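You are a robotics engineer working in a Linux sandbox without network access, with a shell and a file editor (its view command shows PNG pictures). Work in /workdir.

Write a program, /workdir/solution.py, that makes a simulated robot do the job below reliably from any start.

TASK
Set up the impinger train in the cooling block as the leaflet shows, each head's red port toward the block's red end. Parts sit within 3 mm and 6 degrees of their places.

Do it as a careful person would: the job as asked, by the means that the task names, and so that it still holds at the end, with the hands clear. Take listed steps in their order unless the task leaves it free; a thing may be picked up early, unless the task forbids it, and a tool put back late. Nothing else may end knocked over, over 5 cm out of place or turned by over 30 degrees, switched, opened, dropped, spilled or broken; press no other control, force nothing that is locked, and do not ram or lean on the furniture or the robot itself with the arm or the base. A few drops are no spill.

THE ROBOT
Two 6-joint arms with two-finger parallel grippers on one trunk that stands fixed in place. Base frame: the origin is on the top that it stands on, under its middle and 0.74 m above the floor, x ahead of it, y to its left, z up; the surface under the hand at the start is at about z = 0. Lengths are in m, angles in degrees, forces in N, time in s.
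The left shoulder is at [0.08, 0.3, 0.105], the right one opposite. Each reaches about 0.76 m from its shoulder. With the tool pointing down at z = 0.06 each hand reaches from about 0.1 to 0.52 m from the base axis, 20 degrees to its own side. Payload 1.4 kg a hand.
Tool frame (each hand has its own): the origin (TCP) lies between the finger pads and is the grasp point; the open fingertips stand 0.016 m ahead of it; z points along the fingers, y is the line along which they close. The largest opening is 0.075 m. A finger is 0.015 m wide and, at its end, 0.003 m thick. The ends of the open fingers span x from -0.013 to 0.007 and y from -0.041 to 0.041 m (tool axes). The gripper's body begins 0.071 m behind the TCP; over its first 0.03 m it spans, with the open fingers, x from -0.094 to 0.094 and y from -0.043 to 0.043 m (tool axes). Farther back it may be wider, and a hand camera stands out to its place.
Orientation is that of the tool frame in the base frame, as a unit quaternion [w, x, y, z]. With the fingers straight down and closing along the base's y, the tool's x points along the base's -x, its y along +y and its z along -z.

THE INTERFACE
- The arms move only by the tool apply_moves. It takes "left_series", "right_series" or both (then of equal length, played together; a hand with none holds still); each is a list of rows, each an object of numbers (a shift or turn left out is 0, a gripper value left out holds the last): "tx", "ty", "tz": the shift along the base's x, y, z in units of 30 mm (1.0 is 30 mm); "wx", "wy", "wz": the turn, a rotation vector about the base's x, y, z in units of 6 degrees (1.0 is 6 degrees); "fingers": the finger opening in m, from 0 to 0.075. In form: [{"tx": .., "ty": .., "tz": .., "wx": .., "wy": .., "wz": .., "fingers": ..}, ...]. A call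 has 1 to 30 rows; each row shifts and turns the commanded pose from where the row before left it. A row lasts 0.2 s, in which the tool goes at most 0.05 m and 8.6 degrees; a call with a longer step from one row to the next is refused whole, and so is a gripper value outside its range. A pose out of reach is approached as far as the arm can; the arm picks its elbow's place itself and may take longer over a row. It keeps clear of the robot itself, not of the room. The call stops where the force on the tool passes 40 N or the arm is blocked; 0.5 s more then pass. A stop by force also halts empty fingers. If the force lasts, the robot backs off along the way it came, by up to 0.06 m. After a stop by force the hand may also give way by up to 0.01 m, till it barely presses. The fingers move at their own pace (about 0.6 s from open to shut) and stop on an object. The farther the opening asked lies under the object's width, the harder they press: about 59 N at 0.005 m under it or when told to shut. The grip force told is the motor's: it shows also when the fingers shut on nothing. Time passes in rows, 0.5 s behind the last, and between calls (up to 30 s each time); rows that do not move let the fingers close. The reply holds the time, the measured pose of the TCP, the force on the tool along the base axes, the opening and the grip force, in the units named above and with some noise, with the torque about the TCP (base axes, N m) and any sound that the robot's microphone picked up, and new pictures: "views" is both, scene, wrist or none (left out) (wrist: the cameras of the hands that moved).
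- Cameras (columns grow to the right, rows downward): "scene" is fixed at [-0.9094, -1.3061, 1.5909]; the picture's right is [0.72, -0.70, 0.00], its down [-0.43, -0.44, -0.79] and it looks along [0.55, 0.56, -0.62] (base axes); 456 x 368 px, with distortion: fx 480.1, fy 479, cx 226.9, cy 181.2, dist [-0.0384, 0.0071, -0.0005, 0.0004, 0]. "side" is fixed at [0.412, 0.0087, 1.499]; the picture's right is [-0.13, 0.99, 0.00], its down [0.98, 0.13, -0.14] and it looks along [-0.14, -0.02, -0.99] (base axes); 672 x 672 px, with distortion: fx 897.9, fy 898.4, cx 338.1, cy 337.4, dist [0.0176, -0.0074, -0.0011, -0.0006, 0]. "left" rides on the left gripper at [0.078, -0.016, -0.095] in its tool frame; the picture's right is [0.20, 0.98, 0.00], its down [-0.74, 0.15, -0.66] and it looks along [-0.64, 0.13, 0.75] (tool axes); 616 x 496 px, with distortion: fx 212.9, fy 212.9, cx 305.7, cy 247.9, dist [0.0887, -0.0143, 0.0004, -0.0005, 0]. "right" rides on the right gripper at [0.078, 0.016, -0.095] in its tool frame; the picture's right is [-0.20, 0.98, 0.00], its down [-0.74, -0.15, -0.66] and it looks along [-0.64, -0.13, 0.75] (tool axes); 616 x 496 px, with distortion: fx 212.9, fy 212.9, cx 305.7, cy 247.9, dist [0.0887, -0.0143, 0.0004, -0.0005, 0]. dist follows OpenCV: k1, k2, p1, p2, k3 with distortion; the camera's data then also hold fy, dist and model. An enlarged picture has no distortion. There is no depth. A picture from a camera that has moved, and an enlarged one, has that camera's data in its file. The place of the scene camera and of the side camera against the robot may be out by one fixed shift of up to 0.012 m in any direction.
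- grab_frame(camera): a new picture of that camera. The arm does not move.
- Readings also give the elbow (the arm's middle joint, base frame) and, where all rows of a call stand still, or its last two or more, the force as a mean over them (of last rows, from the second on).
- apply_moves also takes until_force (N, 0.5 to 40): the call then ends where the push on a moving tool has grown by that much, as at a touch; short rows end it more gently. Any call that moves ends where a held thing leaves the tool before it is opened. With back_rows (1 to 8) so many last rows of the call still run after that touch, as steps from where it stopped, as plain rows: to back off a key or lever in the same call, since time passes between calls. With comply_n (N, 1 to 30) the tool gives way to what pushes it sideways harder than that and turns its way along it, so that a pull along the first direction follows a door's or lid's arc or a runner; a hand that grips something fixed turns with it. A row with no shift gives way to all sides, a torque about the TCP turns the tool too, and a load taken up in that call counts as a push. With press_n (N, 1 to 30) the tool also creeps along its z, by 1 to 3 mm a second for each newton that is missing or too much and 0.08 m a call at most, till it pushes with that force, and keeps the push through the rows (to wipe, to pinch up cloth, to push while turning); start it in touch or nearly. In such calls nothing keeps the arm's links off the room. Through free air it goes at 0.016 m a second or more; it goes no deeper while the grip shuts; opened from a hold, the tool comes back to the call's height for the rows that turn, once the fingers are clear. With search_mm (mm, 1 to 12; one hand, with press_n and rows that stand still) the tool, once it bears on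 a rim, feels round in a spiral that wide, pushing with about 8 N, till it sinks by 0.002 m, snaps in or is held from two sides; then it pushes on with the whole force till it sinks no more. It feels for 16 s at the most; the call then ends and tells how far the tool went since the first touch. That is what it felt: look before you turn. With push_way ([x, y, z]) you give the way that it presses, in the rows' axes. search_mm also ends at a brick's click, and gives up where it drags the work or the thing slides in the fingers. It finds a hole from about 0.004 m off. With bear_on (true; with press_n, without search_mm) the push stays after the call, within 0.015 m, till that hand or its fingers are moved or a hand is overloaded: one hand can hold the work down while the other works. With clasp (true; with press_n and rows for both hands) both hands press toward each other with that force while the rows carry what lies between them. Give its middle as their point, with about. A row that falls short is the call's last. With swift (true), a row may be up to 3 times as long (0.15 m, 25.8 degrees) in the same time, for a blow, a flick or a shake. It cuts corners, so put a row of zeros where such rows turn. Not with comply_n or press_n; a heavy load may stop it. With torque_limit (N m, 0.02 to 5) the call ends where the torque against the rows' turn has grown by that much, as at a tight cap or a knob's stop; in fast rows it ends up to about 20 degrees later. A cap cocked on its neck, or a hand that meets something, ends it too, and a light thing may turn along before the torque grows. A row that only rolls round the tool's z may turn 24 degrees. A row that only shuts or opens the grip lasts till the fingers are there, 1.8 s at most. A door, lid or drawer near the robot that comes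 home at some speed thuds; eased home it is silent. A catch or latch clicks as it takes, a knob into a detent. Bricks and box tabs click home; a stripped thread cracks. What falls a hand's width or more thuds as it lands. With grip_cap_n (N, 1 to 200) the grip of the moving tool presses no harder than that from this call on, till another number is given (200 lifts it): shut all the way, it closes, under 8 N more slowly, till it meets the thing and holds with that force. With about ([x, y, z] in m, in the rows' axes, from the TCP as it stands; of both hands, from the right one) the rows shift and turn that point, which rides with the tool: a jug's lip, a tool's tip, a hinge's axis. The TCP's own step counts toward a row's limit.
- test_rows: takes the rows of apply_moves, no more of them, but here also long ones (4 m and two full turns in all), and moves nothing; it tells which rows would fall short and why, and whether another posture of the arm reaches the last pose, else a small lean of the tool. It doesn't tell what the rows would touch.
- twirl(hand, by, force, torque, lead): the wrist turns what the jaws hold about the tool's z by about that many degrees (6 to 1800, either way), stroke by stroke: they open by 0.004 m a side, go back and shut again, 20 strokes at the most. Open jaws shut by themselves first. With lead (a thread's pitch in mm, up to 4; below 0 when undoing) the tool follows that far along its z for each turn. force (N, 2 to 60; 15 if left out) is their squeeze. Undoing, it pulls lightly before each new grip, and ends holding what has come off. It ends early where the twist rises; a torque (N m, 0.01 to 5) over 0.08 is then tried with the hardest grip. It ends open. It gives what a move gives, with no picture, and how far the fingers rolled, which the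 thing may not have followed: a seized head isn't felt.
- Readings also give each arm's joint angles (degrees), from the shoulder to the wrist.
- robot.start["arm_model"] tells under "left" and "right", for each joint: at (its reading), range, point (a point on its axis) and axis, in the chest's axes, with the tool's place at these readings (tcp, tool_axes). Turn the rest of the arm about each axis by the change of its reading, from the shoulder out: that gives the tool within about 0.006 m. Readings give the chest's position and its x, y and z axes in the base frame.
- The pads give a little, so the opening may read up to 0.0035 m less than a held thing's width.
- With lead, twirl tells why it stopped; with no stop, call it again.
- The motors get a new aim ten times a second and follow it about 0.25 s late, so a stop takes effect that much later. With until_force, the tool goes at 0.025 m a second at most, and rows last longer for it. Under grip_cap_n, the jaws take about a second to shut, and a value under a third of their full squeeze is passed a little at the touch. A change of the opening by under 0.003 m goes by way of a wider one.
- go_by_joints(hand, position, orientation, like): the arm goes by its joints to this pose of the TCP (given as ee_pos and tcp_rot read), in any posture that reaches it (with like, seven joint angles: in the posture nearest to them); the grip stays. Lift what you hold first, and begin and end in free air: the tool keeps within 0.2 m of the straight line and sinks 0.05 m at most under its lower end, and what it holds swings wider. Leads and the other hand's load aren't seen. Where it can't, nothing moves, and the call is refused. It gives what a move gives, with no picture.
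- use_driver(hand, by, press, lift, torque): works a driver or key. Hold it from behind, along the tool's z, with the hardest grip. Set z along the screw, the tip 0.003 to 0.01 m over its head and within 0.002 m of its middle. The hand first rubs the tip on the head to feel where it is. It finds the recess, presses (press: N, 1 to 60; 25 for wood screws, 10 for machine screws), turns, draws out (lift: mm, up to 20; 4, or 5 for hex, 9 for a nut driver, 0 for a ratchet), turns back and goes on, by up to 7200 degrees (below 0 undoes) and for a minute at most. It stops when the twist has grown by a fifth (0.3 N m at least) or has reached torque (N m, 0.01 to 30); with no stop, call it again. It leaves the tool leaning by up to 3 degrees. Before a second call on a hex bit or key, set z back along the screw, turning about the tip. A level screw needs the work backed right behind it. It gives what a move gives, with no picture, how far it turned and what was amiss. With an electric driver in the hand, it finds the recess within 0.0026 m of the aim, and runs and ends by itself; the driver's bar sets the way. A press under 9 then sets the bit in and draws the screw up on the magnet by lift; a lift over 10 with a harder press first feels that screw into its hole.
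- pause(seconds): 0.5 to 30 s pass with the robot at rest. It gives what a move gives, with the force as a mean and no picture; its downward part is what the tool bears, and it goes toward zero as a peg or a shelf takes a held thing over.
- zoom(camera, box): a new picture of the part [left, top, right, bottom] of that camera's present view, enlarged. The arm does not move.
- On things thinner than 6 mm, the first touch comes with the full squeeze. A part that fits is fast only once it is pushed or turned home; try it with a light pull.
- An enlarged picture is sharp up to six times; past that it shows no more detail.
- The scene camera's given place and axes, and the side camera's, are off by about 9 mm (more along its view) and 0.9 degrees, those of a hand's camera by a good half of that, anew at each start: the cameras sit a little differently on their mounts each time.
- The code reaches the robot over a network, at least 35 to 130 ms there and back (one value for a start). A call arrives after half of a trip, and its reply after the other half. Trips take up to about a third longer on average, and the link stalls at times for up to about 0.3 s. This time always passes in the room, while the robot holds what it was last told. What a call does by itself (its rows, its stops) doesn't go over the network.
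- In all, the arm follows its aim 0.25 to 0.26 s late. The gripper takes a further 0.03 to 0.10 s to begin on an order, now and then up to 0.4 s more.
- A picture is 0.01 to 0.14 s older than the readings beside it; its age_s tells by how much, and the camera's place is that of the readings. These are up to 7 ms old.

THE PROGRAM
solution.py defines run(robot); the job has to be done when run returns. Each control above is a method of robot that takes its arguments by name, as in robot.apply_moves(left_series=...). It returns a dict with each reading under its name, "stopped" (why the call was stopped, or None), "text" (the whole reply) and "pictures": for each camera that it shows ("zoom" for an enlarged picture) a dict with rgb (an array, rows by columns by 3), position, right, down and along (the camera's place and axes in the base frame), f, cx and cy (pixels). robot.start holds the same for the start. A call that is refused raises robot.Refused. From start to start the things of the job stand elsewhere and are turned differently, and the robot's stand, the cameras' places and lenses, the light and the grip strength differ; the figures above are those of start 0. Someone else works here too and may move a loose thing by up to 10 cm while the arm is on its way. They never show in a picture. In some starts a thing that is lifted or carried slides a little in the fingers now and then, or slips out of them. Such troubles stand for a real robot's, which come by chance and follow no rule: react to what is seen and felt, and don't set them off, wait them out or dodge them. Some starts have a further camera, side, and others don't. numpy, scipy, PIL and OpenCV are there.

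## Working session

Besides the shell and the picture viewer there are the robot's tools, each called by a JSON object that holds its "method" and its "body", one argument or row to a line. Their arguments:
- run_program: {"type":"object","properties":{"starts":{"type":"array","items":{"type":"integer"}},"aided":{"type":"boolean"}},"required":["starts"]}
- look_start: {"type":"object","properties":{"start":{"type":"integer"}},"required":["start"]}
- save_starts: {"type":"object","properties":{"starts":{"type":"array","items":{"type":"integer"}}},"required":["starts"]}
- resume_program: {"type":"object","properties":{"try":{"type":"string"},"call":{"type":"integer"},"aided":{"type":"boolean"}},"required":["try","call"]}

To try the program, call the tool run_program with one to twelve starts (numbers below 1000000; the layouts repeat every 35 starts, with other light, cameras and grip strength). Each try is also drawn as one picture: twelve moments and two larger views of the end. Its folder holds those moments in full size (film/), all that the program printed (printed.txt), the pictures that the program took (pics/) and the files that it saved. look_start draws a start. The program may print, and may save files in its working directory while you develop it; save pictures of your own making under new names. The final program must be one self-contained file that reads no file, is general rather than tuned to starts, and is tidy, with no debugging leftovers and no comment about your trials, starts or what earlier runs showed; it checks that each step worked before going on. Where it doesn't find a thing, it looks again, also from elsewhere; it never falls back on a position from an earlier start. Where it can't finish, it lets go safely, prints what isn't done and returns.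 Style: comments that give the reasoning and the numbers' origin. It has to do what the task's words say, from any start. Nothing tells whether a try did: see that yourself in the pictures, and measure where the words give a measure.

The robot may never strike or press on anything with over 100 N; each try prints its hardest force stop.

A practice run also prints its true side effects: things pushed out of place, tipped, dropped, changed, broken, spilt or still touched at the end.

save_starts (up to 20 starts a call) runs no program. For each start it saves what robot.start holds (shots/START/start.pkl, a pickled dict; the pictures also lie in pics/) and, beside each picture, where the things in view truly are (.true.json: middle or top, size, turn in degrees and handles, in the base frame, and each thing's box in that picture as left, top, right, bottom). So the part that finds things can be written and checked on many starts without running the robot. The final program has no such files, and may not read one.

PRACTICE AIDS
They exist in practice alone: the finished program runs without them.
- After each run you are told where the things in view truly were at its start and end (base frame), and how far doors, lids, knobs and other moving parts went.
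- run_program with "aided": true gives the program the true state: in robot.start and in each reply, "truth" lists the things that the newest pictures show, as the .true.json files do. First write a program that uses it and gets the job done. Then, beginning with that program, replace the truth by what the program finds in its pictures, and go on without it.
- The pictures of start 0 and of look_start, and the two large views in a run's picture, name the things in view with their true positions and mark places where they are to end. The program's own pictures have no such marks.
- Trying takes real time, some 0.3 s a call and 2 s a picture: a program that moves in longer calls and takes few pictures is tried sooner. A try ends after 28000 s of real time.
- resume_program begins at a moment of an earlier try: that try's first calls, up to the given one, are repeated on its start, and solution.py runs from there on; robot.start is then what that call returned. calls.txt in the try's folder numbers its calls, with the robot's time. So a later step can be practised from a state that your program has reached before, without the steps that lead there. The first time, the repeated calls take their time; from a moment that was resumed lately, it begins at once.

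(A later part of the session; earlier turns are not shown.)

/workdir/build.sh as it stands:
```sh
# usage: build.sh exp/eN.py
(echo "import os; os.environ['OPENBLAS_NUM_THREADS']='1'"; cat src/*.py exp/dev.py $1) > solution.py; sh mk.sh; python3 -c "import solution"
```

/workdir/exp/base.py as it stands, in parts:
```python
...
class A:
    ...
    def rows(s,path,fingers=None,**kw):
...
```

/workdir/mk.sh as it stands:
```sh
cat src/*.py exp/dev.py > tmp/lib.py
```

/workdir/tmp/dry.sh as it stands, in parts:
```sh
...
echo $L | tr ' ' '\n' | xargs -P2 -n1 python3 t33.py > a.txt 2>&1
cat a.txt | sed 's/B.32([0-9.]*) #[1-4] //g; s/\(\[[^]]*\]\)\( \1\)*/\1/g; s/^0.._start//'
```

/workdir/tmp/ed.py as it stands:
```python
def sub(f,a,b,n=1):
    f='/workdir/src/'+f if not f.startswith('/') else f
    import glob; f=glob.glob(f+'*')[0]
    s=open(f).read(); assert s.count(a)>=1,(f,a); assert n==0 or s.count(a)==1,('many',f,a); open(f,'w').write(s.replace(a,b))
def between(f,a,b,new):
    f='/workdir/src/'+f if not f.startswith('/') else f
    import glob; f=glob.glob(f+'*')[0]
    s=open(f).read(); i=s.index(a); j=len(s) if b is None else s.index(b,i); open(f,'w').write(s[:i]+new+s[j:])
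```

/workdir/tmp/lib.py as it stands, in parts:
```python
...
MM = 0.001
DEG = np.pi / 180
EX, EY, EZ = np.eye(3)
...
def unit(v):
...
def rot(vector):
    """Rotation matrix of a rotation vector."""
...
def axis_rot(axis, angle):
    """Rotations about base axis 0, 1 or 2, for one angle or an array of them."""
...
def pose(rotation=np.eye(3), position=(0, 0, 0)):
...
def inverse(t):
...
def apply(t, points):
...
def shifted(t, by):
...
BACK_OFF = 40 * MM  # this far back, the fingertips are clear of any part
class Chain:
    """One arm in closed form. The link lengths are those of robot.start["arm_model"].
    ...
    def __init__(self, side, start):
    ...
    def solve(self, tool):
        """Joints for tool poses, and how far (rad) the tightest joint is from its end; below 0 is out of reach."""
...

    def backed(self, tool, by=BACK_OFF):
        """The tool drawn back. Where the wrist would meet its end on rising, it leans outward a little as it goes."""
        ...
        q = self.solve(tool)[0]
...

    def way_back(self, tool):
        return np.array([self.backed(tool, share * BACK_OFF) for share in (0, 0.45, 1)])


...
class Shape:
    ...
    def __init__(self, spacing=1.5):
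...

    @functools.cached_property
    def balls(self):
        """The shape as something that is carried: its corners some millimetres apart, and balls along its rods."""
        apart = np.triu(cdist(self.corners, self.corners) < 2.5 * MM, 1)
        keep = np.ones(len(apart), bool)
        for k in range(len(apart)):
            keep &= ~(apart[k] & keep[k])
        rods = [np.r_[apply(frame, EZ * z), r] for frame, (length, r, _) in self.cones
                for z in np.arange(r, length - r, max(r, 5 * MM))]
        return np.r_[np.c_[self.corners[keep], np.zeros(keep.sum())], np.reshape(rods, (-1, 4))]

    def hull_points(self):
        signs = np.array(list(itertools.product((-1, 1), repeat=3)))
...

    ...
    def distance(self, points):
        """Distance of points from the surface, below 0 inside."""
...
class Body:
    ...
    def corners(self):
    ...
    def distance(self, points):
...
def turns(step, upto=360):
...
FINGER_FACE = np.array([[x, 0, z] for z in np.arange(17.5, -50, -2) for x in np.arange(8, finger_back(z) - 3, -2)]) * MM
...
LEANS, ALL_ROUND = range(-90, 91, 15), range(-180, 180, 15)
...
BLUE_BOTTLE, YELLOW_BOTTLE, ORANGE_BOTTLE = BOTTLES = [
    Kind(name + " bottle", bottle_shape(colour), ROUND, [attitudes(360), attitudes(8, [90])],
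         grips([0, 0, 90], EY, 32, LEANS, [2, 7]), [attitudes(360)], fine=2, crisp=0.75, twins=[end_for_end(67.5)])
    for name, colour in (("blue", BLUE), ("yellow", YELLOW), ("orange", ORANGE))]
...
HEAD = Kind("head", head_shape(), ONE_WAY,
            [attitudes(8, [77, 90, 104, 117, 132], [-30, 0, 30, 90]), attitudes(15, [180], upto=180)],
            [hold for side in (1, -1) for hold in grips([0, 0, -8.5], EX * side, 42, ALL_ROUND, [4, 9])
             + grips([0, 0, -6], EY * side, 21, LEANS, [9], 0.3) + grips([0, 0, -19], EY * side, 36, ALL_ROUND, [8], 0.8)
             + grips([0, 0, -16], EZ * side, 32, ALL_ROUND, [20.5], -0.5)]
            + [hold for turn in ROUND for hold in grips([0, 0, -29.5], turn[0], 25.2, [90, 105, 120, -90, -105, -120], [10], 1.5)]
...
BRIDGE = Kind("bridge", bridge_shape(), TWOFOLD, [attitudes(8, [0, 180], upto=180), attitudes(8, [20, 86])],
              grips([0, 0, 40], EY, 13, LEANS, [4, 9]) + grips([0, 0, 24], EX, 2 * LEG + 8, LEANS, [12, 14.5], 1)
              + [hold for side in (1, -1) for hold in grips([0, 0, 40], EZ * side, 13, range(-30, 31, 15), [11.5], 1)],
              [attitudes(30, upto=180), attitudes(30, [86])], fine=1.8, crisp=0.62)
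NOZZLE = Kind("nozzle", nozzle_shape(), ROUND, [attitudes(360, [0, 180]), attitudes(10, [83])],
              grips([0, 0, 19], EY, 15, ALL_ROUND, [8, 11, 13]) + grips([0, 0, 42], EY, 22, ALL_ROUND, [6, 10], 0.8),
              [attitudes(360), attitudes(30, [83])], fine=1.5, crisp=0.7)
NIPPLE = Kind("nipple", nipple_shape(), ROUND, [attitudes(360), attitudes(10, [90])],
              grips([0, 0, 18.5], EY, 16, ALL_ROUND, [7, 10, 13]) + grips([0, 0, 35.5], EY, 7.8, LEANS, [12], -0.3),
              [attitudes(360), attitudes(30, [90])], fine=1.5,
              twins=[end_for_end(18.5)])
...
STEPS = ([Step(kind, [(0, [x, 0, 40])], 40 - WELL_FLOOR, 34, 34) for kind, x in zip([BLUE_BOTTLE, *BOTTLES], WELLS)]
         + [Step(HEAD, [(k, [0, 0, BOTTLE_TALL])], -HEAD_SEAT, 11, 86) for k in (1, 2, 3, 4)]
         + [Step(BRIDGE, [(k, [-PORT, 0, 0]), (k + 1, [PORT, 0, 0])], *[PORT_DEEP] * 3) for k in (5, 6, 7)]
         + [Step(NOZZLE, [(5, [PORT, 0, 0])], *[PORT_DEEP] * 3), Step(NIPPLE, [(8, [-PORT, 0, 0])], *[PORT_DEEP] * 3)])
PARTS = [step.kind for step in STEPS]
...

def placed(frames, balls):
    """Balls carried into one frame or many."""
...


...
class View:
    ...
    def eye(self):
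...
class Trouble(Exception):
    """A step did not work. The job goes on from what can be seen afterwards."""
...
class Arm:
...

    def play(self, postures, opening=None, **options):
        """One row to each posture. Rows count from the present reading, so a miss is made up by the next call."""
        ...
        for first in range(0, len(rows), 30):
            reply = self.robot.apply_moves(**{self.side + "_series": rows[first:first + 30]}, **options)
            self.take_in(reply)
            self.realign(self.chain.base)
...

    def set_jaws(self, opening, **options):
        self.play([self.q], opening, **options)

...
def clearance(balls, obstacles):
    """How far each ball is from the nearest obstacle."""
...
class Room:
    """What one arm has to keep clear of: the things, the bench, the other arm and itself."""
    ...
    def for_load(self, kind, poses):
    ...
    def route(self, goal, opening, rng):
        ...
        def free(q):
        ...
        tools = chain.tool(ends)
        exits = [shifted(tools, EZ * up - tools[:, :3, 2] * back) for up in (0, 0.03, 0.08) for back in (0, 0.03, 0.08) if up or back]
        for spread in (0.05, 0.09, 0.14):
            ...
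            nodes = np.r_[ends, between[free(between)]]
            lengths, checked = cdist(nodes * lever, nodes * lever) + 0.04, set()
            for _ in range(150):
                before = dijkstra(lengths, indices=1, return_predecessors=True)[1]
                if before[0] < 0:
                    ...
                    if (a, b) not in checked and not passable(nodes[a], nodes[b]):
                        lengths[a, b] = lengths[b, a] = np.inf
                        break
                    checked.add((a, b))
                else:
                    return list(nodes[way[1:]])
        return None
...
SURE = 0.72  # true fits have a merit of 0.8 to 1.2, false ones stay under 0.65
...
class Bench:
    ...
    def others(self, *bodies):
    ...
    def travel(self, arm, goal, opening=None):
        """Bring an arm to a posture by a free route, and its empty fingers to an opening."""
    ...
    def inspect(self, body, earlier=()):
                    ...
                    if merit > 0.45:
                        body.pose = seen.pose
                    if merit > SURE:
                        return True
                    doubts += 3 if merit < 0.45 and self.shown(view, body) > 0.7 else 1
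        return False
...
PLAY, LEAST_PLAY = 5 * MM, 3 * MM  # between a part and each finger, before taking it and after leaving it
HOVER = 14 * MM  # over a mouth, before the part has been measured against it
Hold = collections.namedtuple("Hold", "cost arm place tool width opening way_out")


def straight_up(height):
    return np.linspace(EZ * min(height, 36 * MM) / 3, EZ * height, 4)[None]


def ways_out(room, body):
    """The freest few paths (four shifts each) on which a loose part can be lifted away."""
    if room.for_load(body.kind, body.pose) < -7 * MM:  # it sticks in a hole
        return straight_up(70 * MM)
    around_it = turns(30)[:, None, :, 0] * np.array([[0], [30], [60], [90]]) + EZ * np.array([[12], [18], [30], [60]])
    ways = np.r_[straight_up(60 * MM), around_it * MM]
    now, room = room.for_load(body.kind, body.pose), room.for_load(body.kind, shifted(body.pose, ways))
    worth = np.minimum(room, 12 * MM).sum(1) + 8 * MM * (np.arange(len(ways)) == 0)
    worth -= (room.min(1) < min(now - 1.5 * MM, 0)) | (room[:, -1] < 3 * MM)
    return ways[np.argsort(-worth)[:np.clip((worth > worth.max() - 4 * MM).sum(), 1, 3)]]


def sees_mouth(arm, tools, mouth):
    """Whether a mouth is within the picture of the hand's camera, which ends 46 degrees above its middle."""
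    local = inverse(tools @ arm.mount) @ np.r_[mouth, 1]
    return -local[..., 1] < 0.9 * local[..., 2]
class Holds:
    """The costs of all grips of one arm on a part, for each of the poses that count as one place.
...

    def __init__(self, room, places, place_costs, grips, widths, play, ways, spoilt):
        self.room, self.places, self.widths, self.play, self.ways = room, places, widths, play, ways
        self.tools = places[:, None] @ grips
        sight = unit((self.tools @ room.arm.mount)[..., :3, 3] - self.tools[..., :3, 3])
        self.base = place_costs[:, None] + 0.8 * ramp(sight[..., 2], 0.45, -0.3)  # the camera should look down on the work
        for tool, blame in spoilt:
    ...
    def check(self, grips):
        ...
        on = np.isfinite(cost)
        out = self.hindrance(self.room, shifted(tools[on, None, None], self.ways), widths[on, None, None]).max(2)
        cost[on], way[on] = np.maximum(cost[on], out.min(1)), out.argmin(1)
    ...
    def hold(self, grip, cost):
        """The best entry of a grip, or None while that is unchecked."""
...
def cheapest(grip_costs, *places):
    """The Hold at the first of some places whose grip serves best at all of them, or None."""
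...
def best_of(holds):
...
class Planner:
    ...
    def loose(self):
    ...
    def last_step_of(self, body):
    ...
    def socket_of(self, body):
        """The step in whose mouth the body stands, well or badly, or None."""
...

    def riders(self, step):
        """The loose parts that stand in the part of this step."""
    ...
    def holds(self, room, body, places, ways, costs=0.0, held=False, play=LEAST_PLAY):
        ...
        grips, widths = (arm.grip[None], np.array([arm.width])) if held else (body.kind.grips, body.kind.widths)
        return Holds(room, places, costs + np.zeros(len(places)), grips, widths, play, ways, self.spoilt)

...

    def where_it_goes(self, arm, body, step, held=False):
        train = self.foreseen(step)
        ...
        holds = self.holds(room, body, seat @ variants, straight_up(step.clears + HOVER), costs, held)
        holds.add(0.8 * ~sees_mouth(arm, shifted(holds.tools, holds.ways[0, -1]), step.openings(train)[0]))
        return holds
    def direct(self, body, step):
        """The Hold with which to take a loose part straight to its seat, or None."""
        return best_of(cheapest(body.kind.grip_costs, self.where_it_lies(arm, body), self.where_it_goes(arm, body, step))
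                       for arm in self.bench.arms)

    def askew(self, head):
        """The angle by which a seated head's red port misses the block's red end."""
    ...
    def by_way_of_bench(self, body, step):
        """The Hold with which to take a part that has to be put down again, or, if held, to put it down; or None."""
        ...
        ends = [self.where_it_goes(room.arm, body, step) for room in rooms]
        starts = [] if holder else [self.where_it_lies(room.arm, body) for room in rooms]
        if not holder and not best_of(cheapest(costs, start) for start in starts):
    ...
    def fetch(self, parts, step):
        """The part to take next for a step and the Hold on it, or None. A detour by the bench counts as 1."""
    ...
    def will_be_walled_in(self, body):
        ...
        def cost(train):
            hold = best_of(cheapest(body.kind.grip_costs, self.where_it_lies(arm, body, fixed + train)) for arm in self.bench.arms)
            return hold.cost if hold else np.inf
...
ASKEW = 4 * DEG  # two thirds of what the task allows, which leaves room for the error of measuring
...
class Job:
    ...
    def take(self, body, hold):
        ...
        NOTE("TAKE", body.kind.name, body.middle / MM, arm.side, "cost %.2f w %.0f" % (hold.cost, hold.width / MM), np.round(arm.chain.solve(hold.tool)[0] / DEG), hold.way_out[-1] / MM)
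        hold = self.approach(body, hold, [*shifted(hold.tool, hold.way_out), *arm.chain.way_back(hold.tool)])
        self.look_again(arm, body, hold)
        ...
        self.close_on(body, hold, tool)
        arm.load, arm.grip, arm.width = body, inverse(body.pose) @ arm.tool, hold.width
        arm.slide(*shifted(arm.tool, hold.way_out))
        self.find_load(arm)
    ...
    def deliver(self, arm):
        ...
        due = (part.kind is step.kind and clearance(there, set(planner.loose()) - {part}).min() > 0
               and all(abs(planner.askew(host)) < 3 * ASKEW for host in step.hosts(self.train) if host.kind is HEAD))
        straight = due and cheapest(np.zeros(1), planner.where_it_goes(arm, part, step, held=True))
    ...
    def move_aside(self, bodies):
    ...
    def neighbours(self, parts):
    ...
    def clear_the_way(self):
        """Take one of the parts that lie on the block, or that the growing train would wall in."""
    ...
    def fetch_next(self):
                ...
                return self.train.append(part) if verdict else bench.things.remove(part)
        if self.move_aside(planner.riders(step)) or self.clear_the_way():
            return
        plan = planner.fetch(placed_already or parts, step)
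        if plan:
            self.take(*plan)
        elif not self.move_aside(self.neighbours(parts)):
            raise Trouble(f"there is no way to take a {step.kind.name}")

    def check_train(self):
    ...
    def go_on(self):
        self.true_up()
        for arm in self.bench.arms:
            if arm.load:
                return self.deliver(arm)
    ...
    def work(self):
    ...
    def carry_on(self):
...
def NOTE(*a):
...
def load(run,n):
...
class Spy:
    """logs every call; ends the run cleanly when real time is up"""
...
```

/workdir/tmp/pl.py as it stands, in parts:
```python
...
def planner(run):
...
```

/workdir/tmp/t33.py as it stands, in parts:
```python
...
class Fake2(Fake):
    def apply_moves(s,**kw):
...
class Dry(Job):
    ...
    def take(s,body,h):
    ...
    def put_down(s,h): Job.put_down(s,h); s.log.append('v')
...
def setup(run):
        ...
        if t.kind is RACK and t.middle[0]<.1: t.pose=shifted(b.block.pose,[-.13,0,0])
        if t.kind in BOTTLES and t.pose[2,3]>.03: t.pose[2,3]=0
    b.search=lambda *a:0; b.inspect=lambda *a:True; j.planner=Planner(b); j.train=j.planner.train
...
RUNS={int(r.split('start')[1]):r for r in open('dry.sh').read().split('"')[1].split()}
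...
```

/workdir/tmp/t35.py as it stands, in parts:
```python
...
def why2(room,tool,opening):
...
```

View /workdir/tmp/o.png

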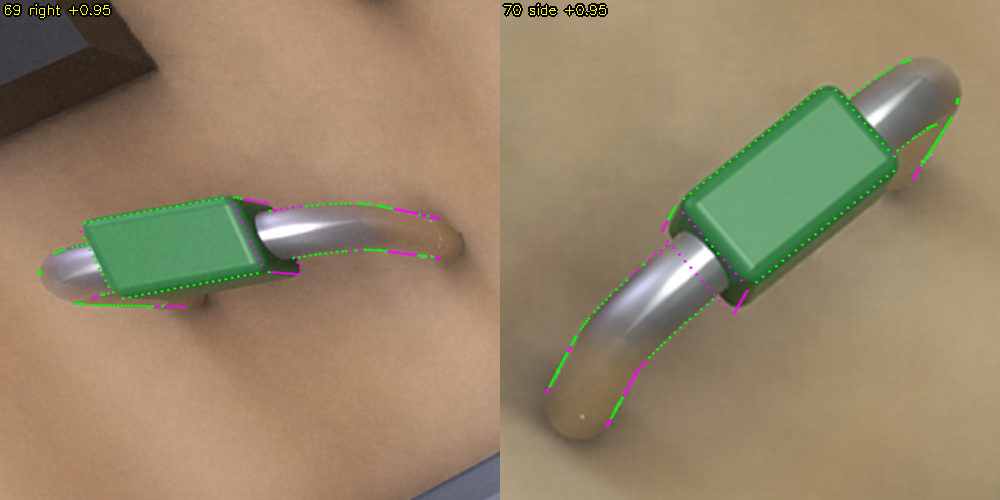

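```bash
cd /workdir/tmp && cp -r ../src src_bak3 && cat > p1.py <<'E'
from ed import *
between('10_','    def backed(self','    def way_back','''    def moved(self, tool, way):
        """The tool shifted (x, y, z of a way). Where the wrist would meet its end or the elbow
        would straighten, it leans outward as it goes, by at most the way's fourth number."""
        tool = shifted(tool, way[..., :3])
        q = self.solve(tool)[0]
        lean = np.clip(np.maximum(q[..., 3] - self.high[3] + 12 * DEG, (48 * DEG - q[..., 2]) / 3), 0, way[..., 3])
        yaw = axis_rot(2, q[..., 0])
        return pose(yaw @ axis_rot(1, -lean) @ np.swapaxes(yaw, -1, -2) @ tool[..., :3, :3], tool[..., :3, 3])

    def backed(self, tool, by=BACK_OFF):
        return self.moved(tool, (np.array([0, 0, 0, 10 * DEG / BACK_OFF]) - tool[..., 2]) * by)

''')
between('70_','def straight_up','def sees_mouth','''def straight_up(height):
    return np.outer(np.linspace(min(height, 36 * MM) / 3, height, 4), [0, 0, 1, 0])[None]


def ways_out(room, body, choosy):
    """Ways (four points each, see Chain.moved) on which a loose part can be lifted: the freest few, or all that will do."""
    if clearance(placed(body.pose, body.shape.balls), room.obstacles).min() < -7 * MM:  # it sticks in a hole
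        return straight_up(60 * MM)
    around_it = turns(30)[:, None, :, 0] * np.array([[0], [30], [60], [90]]) + EZ * np.array([[12], [18], [30], [60]])
    ways = np.r_[straight_up(60 * MM)[..., :3], around_it * MM]
    ways = ways if choosy else np.r_[ways, ways[:, [0, 1, 1, 1]]]
    now, room = room.for_load(body.kind, body.pose), room.for_load(body.kind, shifted(body.pose, ways))
    worth = np.minimum(room, 12 * MM).sum(1) + 8 * MM * (np.arange(len(ways)) == 0)
    worth -= (room.min(1) < min(now - 1.5 * MM, 0)) | (room[:, -1] < 3 * MM)
    ways = np.dstack([ways, np.clip(room / (3 * body.shape.radius), 0, 12 * DEG)])  # a lean may use two thirds of the room
    return ways[np.argsort(-worth)[:min((worth > worth.max() - 4 * MM).sum(), 3) if choosy else (worth > worth.max() - 0.5).sum()]]


''')
sub('70_','''Hold = collections''','''# Where no plain grip has room, the hand may come a little shallower, to one side or askew; the part gives way to it.
SKEWS = np.array([pose(position=[-x * MM, 0, (10 - z) * MM]) @ pose(axis_rot(0, a * DEG) @ axis_rot(1, b * DEG)) @ pose(position=-10 * MM * EZ)
                  for x, z, a, b in itertools.product((0, 3), (0, 3), (0, 15, -15), (0, 7.5))])
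SKEW_COSTS = np.array([*map(sum, itertools.product((0, 1.2), (0, 1.2), (0, 1.2, 1.2), (0, 0.1)))])
Hold = collections''')
sub('70_','''    def __init__(self, room, places, place_costs, grips, widths, play, ways, spoilt):
        self.room, self.places, self.widths, self.play, self.ways = room, places, widths, play, ways
        self.tools = places[:, None] @ grips
''','''    def __init__(self, room, places, tools, costs, widths, play, ways, spoilt):
        self.room, self.places, self.tools, self.widths, self.play, self.ways = room, places, tools, widths, play, ways
''')
sub('70_','self.base = place_costs[:, None] + 0.8','self.base = costs + 0.8')
sub('70_','shifted(tools[on, None, None], self.ways)','self.room.arm.chain.moved(tools[on, None, None], self.ways)')
between('70_','        return Holds(room, places, costs +','    def where_it_goes','''        return Holds(room, places, places[:, None] @ grips, np.reshape(costs, (-1, 1)), widths, play, ways, self.spoilt)

    def where_it_lies(self, body, things=None):
        """The Holds of each arm on a loose part."""
        kind, step = body.kind, self.socket_of(body)
        rooms = [self.bench.room(arm, self.bench.others(body) if things is None else things) for arm in self.bench.arms]

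        def holds(count):
            places = np.repeat(body.pose @ kind.alike, count, 0)
            grips = np.tile(kind.grips @ SKEWS[:count, None], (len(kind.alike), 1, 1, 1))
            costs = np.tile(skew_costs(kind)[:count], (len(kind.alike), 1))
            return [Holds(room, places, places[:, None] @ grips, costs, kind.widths, PLAY,
                          straight_up(step.clears + HOVER) if step else ways_out(room, body, count == 1), self.spoilt) for room in rooms]

        plain = holds(1)
        best = best_of(cheapest(kind.grip_costs, of_arm) for of_arm in plain)
        return plain if best and best.cost < 4 else holds(len(SKEWS))

''')
sub('70_','def sees_mouth','''@functools.cache
def skew_costs(kind):
    """What each skew adds to the cost of each grip. The open fingers must pass the part, and the pads still meet it."""
    tools, costs = kind.grips @ SKEWS[:, None], np.tile(SKEW_COSTS[:, None], len(kind.grips))
    for at in list(np.ndindex(costs.shape))[len(kind.grips):]:
        aside = EY * (kind.widths[at[1]] / 2 + PLAY - 2.5 * MM)
        passes = kind.shape.distance(apply(tools[at], np.r_[FINGER_FACE[::7] + aside, FINGER_FACE[::7] - aside])).min() > 0
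        costs[at] += 0 if passes else np.inf
    return costs


def sees_mouth''')
sub('70_','shifted(holds.tools, holds.ways[0, -1])','shifted(holds.tools, holds.ways[0, -1, :3])')
sub('70_','''        return best_of(cheapest(body.kind.grip_costs, self.where_it_lies(arm, body), self.where_it_goes(arm, body, step))
                       for arm in self.bench.arms)''','''        return best_of(cheapest(body.kind.grip_costs, start, self.where_it_goes(start.room.arm, body, step))
                       for start in self.where_it_lies(body))''')
sub('70_','[self.where_it_lies(room.arm, body) for room in rooms]','self.where_it_lies(body)')
sub('70_','cheapest(body.kind.grip_costs, self.where_it_lies(arm, body, fixed + train)) for arm in self.bench.arms)','cheapest(body.kind.grip_costs, start) for start in self.where_it_lies(body, fixed + train))')
sub('80_','shifted(hold.tool, hold.way_out)','arm.chain.moved(hold.tool, hold.way_out)',0)
sub('80_','shifted(arm.tool, hold.way_out)','arm.chain.moved(arm.tool, hold.way_out)')
sub('60_','''                        body.pose = seen.pose
                    if merit > SURE:
                        return True
                    doubts''','''                        # One picture tells the distance least well, and nothing lies under the bench.
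                        sight = unit(view.eye - seen.middle)
                        body.pose = shifted(seen.pose, sight * max(-seen.corners[:, 2].min(), 0) / max(sight[2], 0.7))
                    if merit > SURE:
                        return True
                    doubts''')
s=open('t33.py').read()
s=s.replace("        if t.kind in BOTTLES","        if t.kind in PARTS: t.pose=shifted(t.pose,EZ*max(0,-t.corners[:,2].min()))\n        if t.kind in BOTTLES"); open('t33.py','w').write(s)
E
python3 p1.py && cd .. && sh mk.sh && cd tmp && python3 -c "
from lib import *
for k in (HEAD,BRIDGE,NOZZLE,NIPPLE,BLUE_BOTTLE):
    t=time.time(); c=skew_costs(k); print(k.name,c.shape,np.isfinite(c).mean(),time.time()-t)
" && bash dry.sh 0 3 19 29 4 11 20 26 14 22
```

```text
head (24, 1658) 0.8704262163248895 3.0060691833496094
bridge (24, 60) 0.7625 0.16239237785339355
nozzle (24, 91) 0.9478021978021978 0.10953855514526367
nipple (24, 83) 0.9914658634538153 0.1096644401550293
blue bottle (24, 26) 0.6474358974358975 0.028087854385375977
Traceback (most recent call last):
  File "/workdir/tmp/t33.py", line 49, in <module>
    for run in sys.argv[1:]: dry(run)
                             ~~~^^^^^
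  File "/workdir/tmp/t33.py", line 41, in dry
    try: j.carry_on()
         ~~~~~~~~~~^^
  File "/workdir/tmp/lib.py", line 2526, in carry_on
    self.go_on()
    ~~~~~~~~~~^^
  File "/workdir/tmp/t33.py", line 25, in go_on
    try: Job.go_on(s)
         ~~~~~~~~~^^^
  File "/workdir/tmp/lib.py", line 2506, in go_on
    return self.deliver(arm)
           ~~~~~~~~~~~~^^^^^
  File "/workdir/tmp/lib.py", line 2425, in deliver
    there = placed(shifted(step.seat(self.train), straight_up(step.clears)[0]), part.shape.balls)
                   ~~~~~~~^^^^^^^^^^^^^^^^^^^^^^^^^^^^^^^^^^^^^^^^^^^^^^^^^^^^
  File "/workdir/tmp/lib.py", line 69, in shifted
    return pose(t[..., :3, :3], t[..., :3, 3] + by)
                                ~~~~~~~~~~~~~~^~~~
ValueError: operands could not be broadcast together with shapes (3,) (4,4) 
Traceback (most recent call last):
  File "/workdir/tmp/t33.py", line 49, in <module>
    for run in sys.argv[1:]: dry(run)
                             ~~~^^^^^
  File "/workdir/tmp/t33.py", line 41, in dry
    try: j.carry_on()
         ~~~~~~~~~~^^
  File "/workdir/tmp/lib.py", line 2526, in carry_on
    self.go_on()
    ~~~~~~~~~~^^
  File "/workdir/tmp/t33.py", line 25, in go_on
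    try: Job.go_on(s)
         ~~~~~~~~~^^^
  File "/workdir/tmp/lib.py", line 2506, in go_on
    return self.deliver(arm)
           ~~~~~~~~~~~~^^^^^
  File "/workdir/tmp/lib.py", line 2425, in deliver
    there = placed(shifted(step.seat(self.train), straight_up(step.clears)[0]), part.shape.balls)
                   ~~~~~~~^^^^^^^^^^^^^^^^^^^^^^^^^^^^^^^^^^^^^^^^^^^^^^^^^^^^
  File "/workdir/tmp/lib.py", line 69, in shifted
    return pose(t[..., :3, :3], t[..., :3, 3] + by)
                                ~~~~~~~~~~~~~~^~~~
ValueError: operands could not be broadcast together with shapes (3,) (4,4) 
Traceback (most recent call last):
  File "/workdir/tmp/t33.py", line 49, in <module>
    for run in sys.argv[1:]: dry(run)
                             ~~~^^^^^
  File "/workdir/tmp/t33.py", line 41, in dry
    try: j.carry_on()
         ~~~~~~~~~~^^
  File "/workdir/tmp/lib.py", line 2526, in carry_on
    self.go_on()
    ~~~~~~~~~~^^
  File "/workdir/tmp/t33.py", line 25, in go_on
    try: Job.go_on(s)
         ~~~~~~~~~^^^
  File "/workdir/tmp/lib.py", line 2506, in go_on
    return self.deliver(arm)
           ~~~~~~~~~~~~^^^^^
  File "/workdir/tmp/lib.py", line 2425, in deliver
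    there = placed(shifted(step.seat(self.train), straight_up(step.clears)[0]), part.shape.balls)
                   ~~~~~~~^^^^^^^^^^^^^^^^^^^^^^^^^^^^^^^^^^^^^^^^^^^^^^^^^^^^
  File "/workdir/tmp/lib.py", line 69, in shifted
    return pose(t[..., :3, :3], t[..., :3, 3] + by)
                                ~~~~~~~~~~~~~~^~~~
ValueError: operands could not be broadcast together with shapes (3,) (4,4) 
Traceback (most recent call last):
  File "/workdir/tmp/t33.py", line 49, in <module>
    for run in sys.argv[1:]: dry(run)
                             ~~~^^^^^
  File "/workdir/tmp/t33.py", line 41, in dry
    try: j.carry_on()
         ~~~~~~~~~~^^
  File "/workdir/tmp/lib.py", line 2526, in carry_on
    self.go_on()
    ~~~~~~~~~~^^
  File "/workdir/tmp/t33.py", line 25, in go_on
    try: Job.go_on(s)
         ~~~~~~~~~^^^
  File "/workdir/tmp/lib.py", line 2506, in go_on
    return self.deliver(arm)
           ~~~~~~~~~~~~^^^^^
  File "/workdir/tmp/lib.py", line 2425, in deliver
    there = placed(shifted(step.seat(self.train), straight_up(step.clears)[0]), part.shape.balls)
                   ~~~~~~~^^^^^^^^^^^^^^^^^^^^^^^^^^^^^^^^^^^^^^^^^^^^^^^^^^^^
  File "/workdir/tmp/lib.py", line 69, in shifted
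    return pose(t[..., :3, :3], t[..., :3, 3] + by)
                                ~~~~~~~~~~~~~~^~~~
ValueError: operands could not be broadcast together with shapes (3,) (4,4) 
Traceback (most recent call last):
  File "/workdir/tmp/t33.py", line 49, in <module>
    for run in sys.argv[1:]: dry(run)
                             ~~~^^^^^
  File "/workdir/tmp/t33.py", line 41, in dry
    try: j.carry_on()
         ~~~~~~~~~~^^
  File "/workdir/tmp/lib.py", line 2526, in carry_on
    self.go_on()
    ~~~~~~~~~~^^
  File "/workdir/tmp/t33.py", line 25, in go_on
    try: Job.go_on(s)
         ~~~~~~~~~^^^
  File "/workdir/tmp/lib.py", line 2506, in go_on
    return self.deliver(arm)
           ~~~~~~~~~~~~^^^^^
  File "/workdir/tmp/lib.py", line 2425, in deliver
    there = placed(shifted(step.seat(self.train), straight_up(step.clears)[0]), part.shape.balls)
                   ~~~~~~~^^^^^^^^^^^^^^^^^^^^^^^^^^^^^^^^^^^^^^^^^^^^^^^^^^^^
  File "/workdir/tmp/lib.py", line 69, in shifted
    return pose(t[..., :3, :3], t[..., :3, 3] + by)
                                ~~~~~~~~~~~~~~^~~~
ValueError: operands could not be broadcast together with shapes (3,) (4,4) 
Traceback (most recent call last):
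  File "/workdir/tmp/t33.py", line 49, in <module>
    for run in sys.argv[1:]: dry(run)
                             ~~~^^^^^
  File "/workdir/tmp/t33.py", line 41, in dry
    try: j.carry_on()
         ~~~~~~~~~~^^
  File "/workdir/tmp/lib.py", line 2526, in carry_on
    self.go_on()
    ~~~~~~~~~~^^
  File "/workdir/tmp/t33.py", line 25, in go_on
    try: Job.go_on(s)
         ~~~~~~~~~^^^
  File "/workdir/tmp/lib.py", line 2506, in go_on
    return self.deliver(arm)
           ~~~~~~~~~~~~^^^^^
  File "/workdir/tmp/lib.py", line 2425, in deliver
    there = placed(shifted(step.seat(self.train), straight_up(step.clears)[0]), part.shape.balls)
                   ~~~~~~~^^^^^^^^^^^^^^^^^^^^^^^^^^^^^^^^^^^^^^^^^^^^^^^^^^^^
  File "/workdir/tmp/lib.py", line 69, in shifted
    return pose(t[..., :3, :3], t[..., :3, 3] + by)
                                ~~~~~~~~~~~~~~^~~~
ValueError: operands could not be broadcast together with shapes (3,) (4,4) 
Traceback (most recent call last):
  File "/workdir/tmp/t33.py", line 49, in <module>
    for run in sys.argv[1:]: dry(run)
                             ~~~^^^^^
  File "/workdir/tmp/t33.py", line 41, in dry
    try: j.carry_on()
         ~~~~~~~~~~^^
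  File "/workdir/tmp/lib.py", line 2526, in carry_on
    self.go_on()
    ~~~~~~~~~~^^
  File "/workdir/tmp/t33.py", line 25, in go_on
    try: Job.go_on(s)
         ~~~~~~~~~^^^
  File "/workdir/tmp/lib.py", line 2506, in go_on
    return self.deliver(arm)
           ~~~~~~~~~~~~^^^^^
  File "/workdir/tmp/lib.py", line 2425, in deliver
    there = placed(shifted(step.seat(self.train), straight_up(step.clears)[0]), part.shape.balls)
                   ~~~~~~~^^^^^^^^^^^^^^^^^^^^^^^^^^^^^^^^^^^^^^^^^^^^^^^^^^^^
  File "/workdir/tmp/lib.py", line 69, in shifted
    return pose(t[..., :3, :3], t[..., :3, 3] + by)
                                ~~~~~~~~~~~~~~^~~~
ValueError: operands could not be broadcast together with shapes (3,) (4,4) 
Traceback (most recent call last):
  File "/workdir/tmp/t33.py", line 49, in <module>
    for run in sys.argv[1:]: dry(run)
                             ~~~^^^^^
  File "/workdir/tmp/t33.py", line 41, in dry
    try: j.carry_on()
         ~~~~~~~~~~^^
  File "/workdir/tmp/lib.py", line 2526, in carry_on
    self.go_on()
    ~~~~~~~~~~^^
  File "/workdir/tmp/t33.py", line 25, in go_on
    try: Job.go_on(s)
         ~~~~~~~~~^^^
  File "/workdir/tmp/lib.py", line 2506, in go_on
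    return self.deliver(arm)
           ~~~~~~~~~~~~^^^^^
  File "/workdir/tmp/lib.py", line 2425, in deliver
    there = placed(shifted(step.seat(self.train), straight_up(step.clears)[0]), part.shape.balls)
                   ~~~~~~~^^^^^^^^^^^^^^^^^^^^^^^^^^^^^^^^^^^^^^^^^^^^^^^^^^^^
  File "/workdir/tmp/lib.py", line 69, in shifted
    return pose(t[..., :3, :3], t[..., :3, 3] + by)
                                ~~~~~~~~~~~~~~^~~~
ValueError: operands could not be broadcast together with shapes (3,) (4,4) 
Traceback (most recent call last):
  File "/workdir/tmp/t33.py", line 49, in <module>
    for run in sys.argv[1:]: dry(run)
                             ~~~^^^^^
  File "/workdir/tmp/t33.py", line 41, in dry
    try: j.carry_on()
         ~~~~~~~~~~^^
  File "/workdir/tmp/lib.py", line 2526, in carry_on
    self.go_on()
    ~~~~~~~~~~^^
  File "/workdir/tmp/t33.py", line 25, in go_on
    try: Job.go_on(s)
         ~~~~~~~~~^^^
  File "/workdir/tmp/lib.py", line 2506, in go_on
    return self.deliver(arm)
           ~~~~~~~~~~~~^^^^^
  File "/workdir/tmp/lib.py", line 2425, in deliver
    there = placed(shifted(step.seat(self.train), straight_up(step.clears)[0]), part.shape.balls)
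                   ~~~~~~~^^^^^^^^^^^^^^^^^^^^^^^^^^^^^^^^^^^^^^^^^^^^^^^^^^^^
  File "/workdir/tmp/lib.py", line 69, in shifted
    return pose(t[..., :3, :3], t[..., :3, 3] + by)
                                ~~~~~~~~~~~~~~^~~~
ValueError: operands could not be broadcast together with shapes (3,) (4,4) 
Traceback (most recent call last):
  File "/workdir/tmp/t33.py", line 49, in <module>
    for run in sys.argv[1:]: dry(run)
                             ~~~^^^^^
  File "/workdir/tmp/t33.py", line 41, in dry
    try: j.carry_on()
         ~~~~~~~~~~^^
  File "/workdir/tmp/lib.py", line 2526, in carry_on
    self.go_on()
    ~~~~~~~~~~^^
  File "/workdir/tmp/t33.py", line 25, in go_on
    try: Job.go_on(s)
         ~~~~~~~~~^^^
  File "/workdir/tmp/lib.py", line 2506, in go_on
    return self.deliver(arm)
           ~~~~~~~~~~~~^^^^^
  File "/workdir/tmp/lib.py", line 2425, in deliver
    there = placed(shifted(step.seat(self.train), straight_up(step.clears)[0]), part.shape.balls)
                   ~~~~~~~^^^^^^^^^^^^^^^^^^^^^^^^^^^^^^^^^^^^^^^^^^^^^^^^^^^^
  File "/workdir/tmp/lib.py", line 69, in shifted
    return pose(t[..., :3, :3], t[..., :3, 3] + by)
                                ~~~~~~~~~~~~~~^~~~
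ValueError: operands could not be broadcast together with shapes (3,) (4,4) 
```

```bash
cd /workdir/tmp && cat > p1.py <<'E'
from ed import *
sub('80_','straight_up(step.clears)[0])','straight_up(step.clears)[0, :, :3])')
sub('80_','''        arm.load, arm.grip, arm.width = body, inverse(body.pose) @ arm.tool, hold.width
''','''        # Fingers that came askew have turned the part to the nearest plain grip.
        plain = (body.kind.alike[:, None] @ body.kind.grips).reshape(-1, 4, 4)
        closing = grip[:3, :3].T @ plain[np.square((plain - grip) * [1, 1, 1, 30]).sum((1, 2)).argmin(), :3, 1]
        arm.grip = inverse(body.pose) @ arm.tool @ about_pads(rot(np.cross(EY, closing)))
        arm.load, arm.width = body, hold.width
''')
sub('70_','''# Where no plain grip has room, the hand may come a little shallower, to one side or askew; the part gives way to it.
SKEWS = np.array([pose(position=[-x * MM, 0, (10 - z) * MM]) @ pose(axis_rot(0, a * DEG) @ axis_rot(1, b * DEG)) @ pose(position=-10 * MM * EZ)
''','''# Where no plain grip has room, the hand may come a little shallower, to one side or askew; the part gives way to it.
SKEWS = np.array([pose(position=[-x * MM, 0, -z * MM]) @ about_pads(axis_rot(0, a * DEG) @ axis_rot(1, b * DEG))
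''')
sub('35_','''def placed(''','''def about_pads(rotation):
    """A turn, in tool axes, about the place where the pads hold most parts."""
    return pose(rotation, (EZ - rotation @ EZ) * 10 * MM)


def placed(''')
E
python3 p1.py && cd .. && sh mk.sh && cd tmp && sed -i 's#^cat a.txt | sed#grep -v "^ " a.txt | sed#' dry.sh && bash dry.sh 0 3 19 29 4 11 20 26 14 22
```

```text
0 OK 34s Ur13(1.1) v Ur13(0.9) v Hr42(3.4) #5(3.0) T Hr42(3.0) v Hl42(2.8) #6(2.6) T Hr6(5.3) v Hl42(3.1) #7 T T Hr6(6.8) v Hl42(3.4) #8(3.1) T Ul13(0.9) #9 Ur13(0.7) #10 Ul13(1.6) v Ur13(0.6) #11 Zl22(2.5) #12 Nr8(1.9) #13
3 OK 39s Hr42(2.5) v Hl42(2.4) #5 T Hr6(4.3) v Hl42(2.7) #6(2.5) T Hr42(5.4) v Hr42(2.8) #7(2.6) T Hr6(5.1) v Hr42(3.1) #8(2.9) T Ul13(0.6) #9 Ur13(0.9) #10 Ul13(1.0) v Ur13(0.8) #11 Zr22(2.8) v Zr22(1.4) #12 Nr8(1.9) #13
29 OK 42s Hl6(3.7) v Hl42(2.5) #5 T Hl6(4.3) v Hl42(3.0) #6 T Hr42(5.3 c5) #7(2.5) T Hr6(6.8) v Hl42(3.2) #8(2.0) T T Ul13(1.0) #9 Ul13(0.6) #10 Ul13(1.0) v Ul13(0.5) #11 Zr22(2.8) v Zl22(1.6) #12 Nr8(1.4) #13
19 OK 58s Hr6(5.5 c2) v Hr42(1.6) #5 Hr6(4.9) v Hr42(2.9) #6(2.8) T Hr6(6.4 c2) v Hl42(3.3) #7(3.1) T Hr6(7.4) [there is no free way for the right arm] v Hr42(3.1) #8(2.9) T Ur13(0.6) #9 Ur13(1.1) #10 Ur13(3.1) v Ur57(2.8) #11 Zr22(1.4) #12 Nr8(1.4) #13
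4 OK 50s Hl42(3.0) v Hl42(2.6) #5 T Hl6(5.4) v Hl42(3.2) #6(3.0) T Hr6(4.6) [there is no free way for the right arm] v Hl42(3.0) #7 T Hr6(5.1) v Hl42(2.9) #8 T T Ul57(2.6) #9 Ul13(1.3) #10 Ul13(0.8) #11 Zl22(3.4 c4) #12 Nr8(1.4) #13
11 OK 42s Hr42(4.2) v Hl42(3.0) #5(2.6) T Hr6(4.8) v Hl42(2.7) #6(2.5) T Hr42(3.5) v Hr42(2.8) #7(2.6) T Hr6(5.7) v Hl42(3.8) #8(3.5) T Ur13(0.4) #9 Ul13(2.3) v Ul13(0.4) #10 Ur13(1.6) #11 Zl22(1.4) #12 Nr8(2.1) #13
26 OK 51s Hr6(5.5) v Hr42(2.9) #5 T Hr42(3.4) v Hr42(3.1) #6(2.9) T Hr42(3.6) v Hr42(3.3) #7(3.0) T Hr6(4.6) v Hr42(3.3) #8(3.2) T Ur57(2.6) #9 Ur57(3.0) #10 Ur13(5.9) v Ur57(2.8) #11 Zr22(1.4) #12 Nr8(1.5) #13
14 FAIL 22s Br32(0.0) v Br32(0.0) v Br32(0.0) v Br32(0.0) v Br32(0.0) v Br32(0.0) v Br32(0.0) v Br32(0.0) v Br32(0.0) v Br32(0.0) v Br32(0.0) v Br32(0.0) v Br32(0.0) v Br32(0.0) v Br32(0.0) v Br32(0.0) v Br32(0.0) v Br32(0.0) v Br32(0.0) v Br32(0.0) v Br32(0.0) v Br32(0.0) v Br32(0.0) v Br32(0.0) v Br32(0.0) v Br32(0.0) v Br32(0.0) v Br32(0.0) v Br32(0.0) v Br32(0.0) v Br32(0.0) v Br32(0.0) v Br32(0.0) v Br32(0.0) v Br32(0.0) v
20 OK 85s Hr42(3.2 c5) v Hl42(2.5) #5 T Hr6(4.3) v Hl42(3.1) #6 T T Hr6(3.8) v Hl42(1.6) #7 Hr6(4.1) v Hr42(2.7) #8 T Ur13(0.6) #9 Ul13(2.8 c3) #10 Ur57(5.7) #11 Zr22(2.9) #12 Nr8(4.6 c3) #13
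22 OK 38s Br32(0.1) v Ur13(8.1 c1) v Hr42(3.2) #5(3.0) T Hr42(3.0) v Hl42(2.8) #6(2.6) T Hr42(4.5) v Hr42(3.3) #7(3.2) T Hr6(3.9) v Hr42(2.6) #8 T Ur13(0.6) #9 Ur13(1.9) #10 Ur57(2.8) #11 Zr22(1.4) #12 Nr8(1.4) #13
```

```bash
cd /workdir/tmp && cat > p1.py <<'E'
from ed import *
sub('30_','EY, 13, LEANS, [4, 9])','EY, 13, LEANS, [4, 9, 13])')
between('70_','    def riders(','    def holds(','''    def in_the_way(self, step, *due):
        """The loose parts that lie in the place of this step's part, or over it."""
        seat = step.seat(self.train)
        there = placed(shifted(seat, np.linspace(0 * EZ, step.clears * EZ, 4)), step.kind.shape.balls)
        return [body for body in self.loose() if body not in due and clearance(there, [body]).min() < 0]

''')
between('80_','        there = placed(shifted(step.seat','               and all(abs(','''        due = (part.kind is step.kind and not planner.in_the_way(step, part)
''')
sub('80_','''        if self.move_aside(planner.riders(step)) or self.clear_the_way():
            return
        plan = planner.fetch(placed_already or parts, step)
        if plan:
            self.take(*plan)
        elif not self.move_aside(self.neighbours(parts)):
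            raise Trouble(f"there is no way to take a {step.kind.name}")
''','''        blocking = planner.in_the_way(step, *placed_already)
        if self.move_aside(blocking) or self.clear_the_way():
            return
        plan = not blocking and planner.fetch(placed_already or parts, step)
        if plan:
            self.take(*plan)
        elif not self.move_aside(self.neighbours(blocking or parts)):
            raise Trouble(f"there is no way to take a {(blocking or parts)[0].kind.name}")
''')
E
python3 p1.py && cd .. && sh mk.sh && cd tmp && cat > t61.py <<'E'
from t35 import *
old=Room.route
def route(s,goal,opening,rng):
    r=old(s,goal,opening,rng)
    if r is None and sys._getframe(1).f_code.co_name!='take_vantage':
        a=s.arm; print('NOROUTE',a.side,a.load and a.load.kind.name,'open %.0f'%(opening/MM))
        for q in (a.q,goal):
            T=a.chain.tool(q); print('   ',why2(s,T,opening), a.load and 'load %.0f'%(s.for_load(a.load.kind,T@inverse(a.grip))/MM))
        print('   retry',[old(s,goal,opening,rng) is not None for _ in range(3)],'to park',old(s,a.parked,opening,rng) is not None); j.log+=['x']*20
    return r
Room.route=route
for n in map(int,sys.argv[1:]):
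    j=setup(RUNS[n])
    try: j.carry_on()
    except (Trouble,OutOfTime): pass
    print(n,j.finished,flush=True)
E
export OPENBLAS_NUM_THREADS=1; python3 t61.py 19 4 14 6 > a.txt 2>&1 & python3 t61.py 27 15 23 32 > b.txt 2>&1; wait; cat a.txt b.txt
```

```text
NOROUTE right head open 5
    [-39  53  58  45  49   2] reach 27  bench 35 self 25 load 13
    [ 55  43  73  15  21 -46] reach 44  bench 60 self 25 load 25
   retry [False, False, True] to park True
NOROUTE right head open 5
    [-39  53  58  45  49   2] reach 27  bench 35 self 25 load 13
    [ 58  12 121  -5  -5 -68] reach 50  bench 60 self 25 load 25
   retry [True, True, False] to park True
19 False
NOROUTE right head open 5
    [ 11  32  88  35  34 -80] reach 38  bench 69 self 25 load 11
    [ 21   3 128  64  39 -17] reach 24  bench 59 self 25 load 25
   retry [False, True, True] to park True
4 True
NOROUTE right None open 62
    [ 67  26  88  52   6 -68] reach 36  bench 41 self 25 None
    [ 99  40  77  68 -30  80] reach 20  bench 39 self 12 None
   retry [False, False, False] to park True
14 True
6 True
27 True
15 True
23 True
32 True
```

```bash
cd /workdir/tmp && cat > p1.py <<'E'
from ed import *
between('55_','        exits = [shifted(','            lengths, checked','''        # Likely ways off either end: up and back, by the shoulder alone, and toward the parked posture.
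        exits = [chain.solve(shifted(tools, EZ * up - tools[:, :3, 2] * back))[0]
                 for up in (0, 0.03, 0.08) for back in (0, 0.03, 0.08) if up or back]
        exits += [ends - np.eye(6)[1] * lift * DEG + (self.arm.parked - ends) * (np.arange(6) > 0) * share
                  for lift in (5, 12, 25) for share in (0, 0.4, 1)]
        nodes = ends
        for spread in (0.05, 0.09, 0.14, 0.07):
            between = ends[0] + np.clip(rng.uniform(-0.4, 1.4, (200, 1)), 0, 1) * (ends[1] - ends[0])
            between += rng.normal(size=(200, 6)) * rng.uniform(0.1, 1, (200, 1)) * spread / lever
            between[:, 1] -= rng.uniform(0, 6 * spread, 200)  # leaning the shoulder back lifts the hand
            between = np.clip(np.concatenate([between, *exits]), chain.low + 4 * DEG, chain.high - 4 * DEG)
            nodes = np.r_[ends, between[free(between)]]
''')
sub('55_','        nodes = ends\n','')
sub('55_','''            lengths, checked = cdist(nodes * lever, nodes * lever) + 0.04, set()
            for _ in range(150):
                before = dijkstra(lengths,''','''            lengths, checked = cdist(nodes * lever, nodes * lever) + 0.04, set()
            for _ in range(150):
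                before = dijkstra(lengths,''')
sub('55_','''                        lengths[a, b] = lengths[b, a] = np.inf
''','''                        lengths[a, b] = lengths[b, a] = np.inf
                        # Links between the neighbours of these two are likely to be barred as well.
                        alike = np.outer(*np.exp(-cdist(nodes[[a, b]] * lever, nodes * lever) / 0.08))
                        lengths += 0.1 * (alike + alike.T)
''')
E
python3 p1.py && cd .. && sh mk.sh && cd tmp && bash dry.sh | awk '{o=$1" "$2" "$3; n=0; for(i=4;i<=NF;i++){ if($i=="v") n++; if ($i ~ /\(([6-9]|[0-9][0-9])\./) o=o" "$i; if ($i ~ /^\[/) o=o" "$i"_"$(i+1)"_"$(i+2)"_"$(i+3)}; print o, "v="n}'
```

```text
Still running in the background as job /tmp/bash_jobs.1000/50fc8c06543f (pid 8267).
```

```bash
cat /tmp/bash_jobs.1000/50fc8c06543f/stdout
```

```text
0 OK 29s Hr6(9.7) v=6
1 OK 33s v=4
2 OK 26s v=5
3 OK 36s v=6
4 OK 42s v=4
5 OK 35s v=3
6 OK 32s v=5
7 FAIL 25s [no_bridge_is_to v=2
8 OK 29s v=4
9 OK 31s Hr6(6.4) v=5
10 OK 29s v=4
11 OK 37s v=5
12 OK 31s v=4
13 OK 33s v=4
14 OK 27s v=3
15 OK 32s Hr6(6.8 v=4
16 OK 27s Hl6(6.6 v=3
17 OK 30s v=4
18 OK 37s Zr22(7.1) Hr6(6.5) v=5
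19 OK 34s Hr6(6.1 Hr6(7.7) v=5
21 OK 27s v=5
22 OK 25s Ur13(7.4 v=4
20 OK 73s v=4
24 OK 25s v=4
23 OK 29s v=3
25 OK 28s Hl32(8.4) v=5
26 OK 34s v=5
28 OK 20s v=5
27 OK 30s Ul13(11.2 Hl32(8.3 v=5
30 OK 32s v=4
29 OK 35s Hr32(7.0) v=5
31 OK 35s Ul13(7.9) v=6
32 OK 42s Hr6(7.5) Ur57(6.1) v=6
33 OK 30s v=4
```

```bash
cd /workdir/tmp && cat > p1.py <<'E'
from ed import *
sub('50_','''            reply = self.robot.apply_moves(**{self.side + "_series": rows[first:first + 30]}, **options)
''','''            try:
                reply = self.robot.apply_moves(**{self.side + "_series": rows[first:first + 30]})
            except self.robot.Refused as refusal:
                raise Trouble(f"the {self.side} arm refused a move: {refusal}") from refusal
''')
sub('50_','def play(self, postures, opening=None, **options):','def play(self, postures, opening=None):')
sub('50_','''    def set_jaws(self, opening, **options):
        self.play([self.q], opening, **options)''','''    def set_jaws(self, opening):
        self.play([self.q], opening)''')
between('80_','''        for arm in self.bench.arms:
            self.bench.travel(arm, arm.parked)''',None,'''
    def stand_clear(self):
        """Put down whatever is still held, and take the hands away."""
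        for arm in self.bench.arms * 3:
            with contextlib.suppress(Trouble):
                aside = arm.load and self.planner.by_way_of_bench(arm.load, self.planner.last_step_of(arm.load))
                if aside:
                    self.put_down(aside)
                self.bench.travel(arm, arm.parked)

    def undone(self):
        """What is left of the job, in words."""
        left = [f"the {step.kind.name} of step {k} is not in place" for k, step in enumerate(STEPS, 1) if k >= len(self.train)]
        left += [f"the head of step {k} is not turned to the red end" for k, part in enumerate(self.train)
                 if part.kind is HEAD and abs(self.planner.askew(part)) > ASKEW]
        return left if left or self.finished else ["the last check of the train is not made"]


def run(robot):
    job = Job(robot)
    try:
        job.work()
    except Trouble as trouble:
        print(f"Giving up: {trouble}.")
    job.stand_clear()
    print(f"Not done: {'; '.join(job.undone())}." if job.undone() else "The impinger train is set up.")
''')
E
python3 p1.py && cd .. && cat > exp/e6.py <<'E'
real_run=run
def run(robot):
    try: real_run(Spy(robot,LIMIT))
    except OutOfTime: print('out of time')
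    except Exception:
        import traceback; NOTE('CRASH',traceback.format_exc()); print(traceback.format_exc()[-400:])
    NOTE('END')
LIMIT=3300
E
grep -n "set_jaws(.*=" src/*; sh build.sh exp/e6.py; cd tmp; bash dry.sh 14
```

```text
14 OK 25s Ur13(5.2 c3) v Hl42(2.2) #5 T Hr42(3.4) #6(3.0) T Hr42(3.8) v Hl42(3.3) #7(3.1) T Hr6(4.4) v Hr42(3.2) #8(3.0) T Ur13(0.5) #9 Ur13(0.7) #10 Ul13(3.6) #11 Zl22(3.8 c3) #12 Nr8(1.4) #13
```

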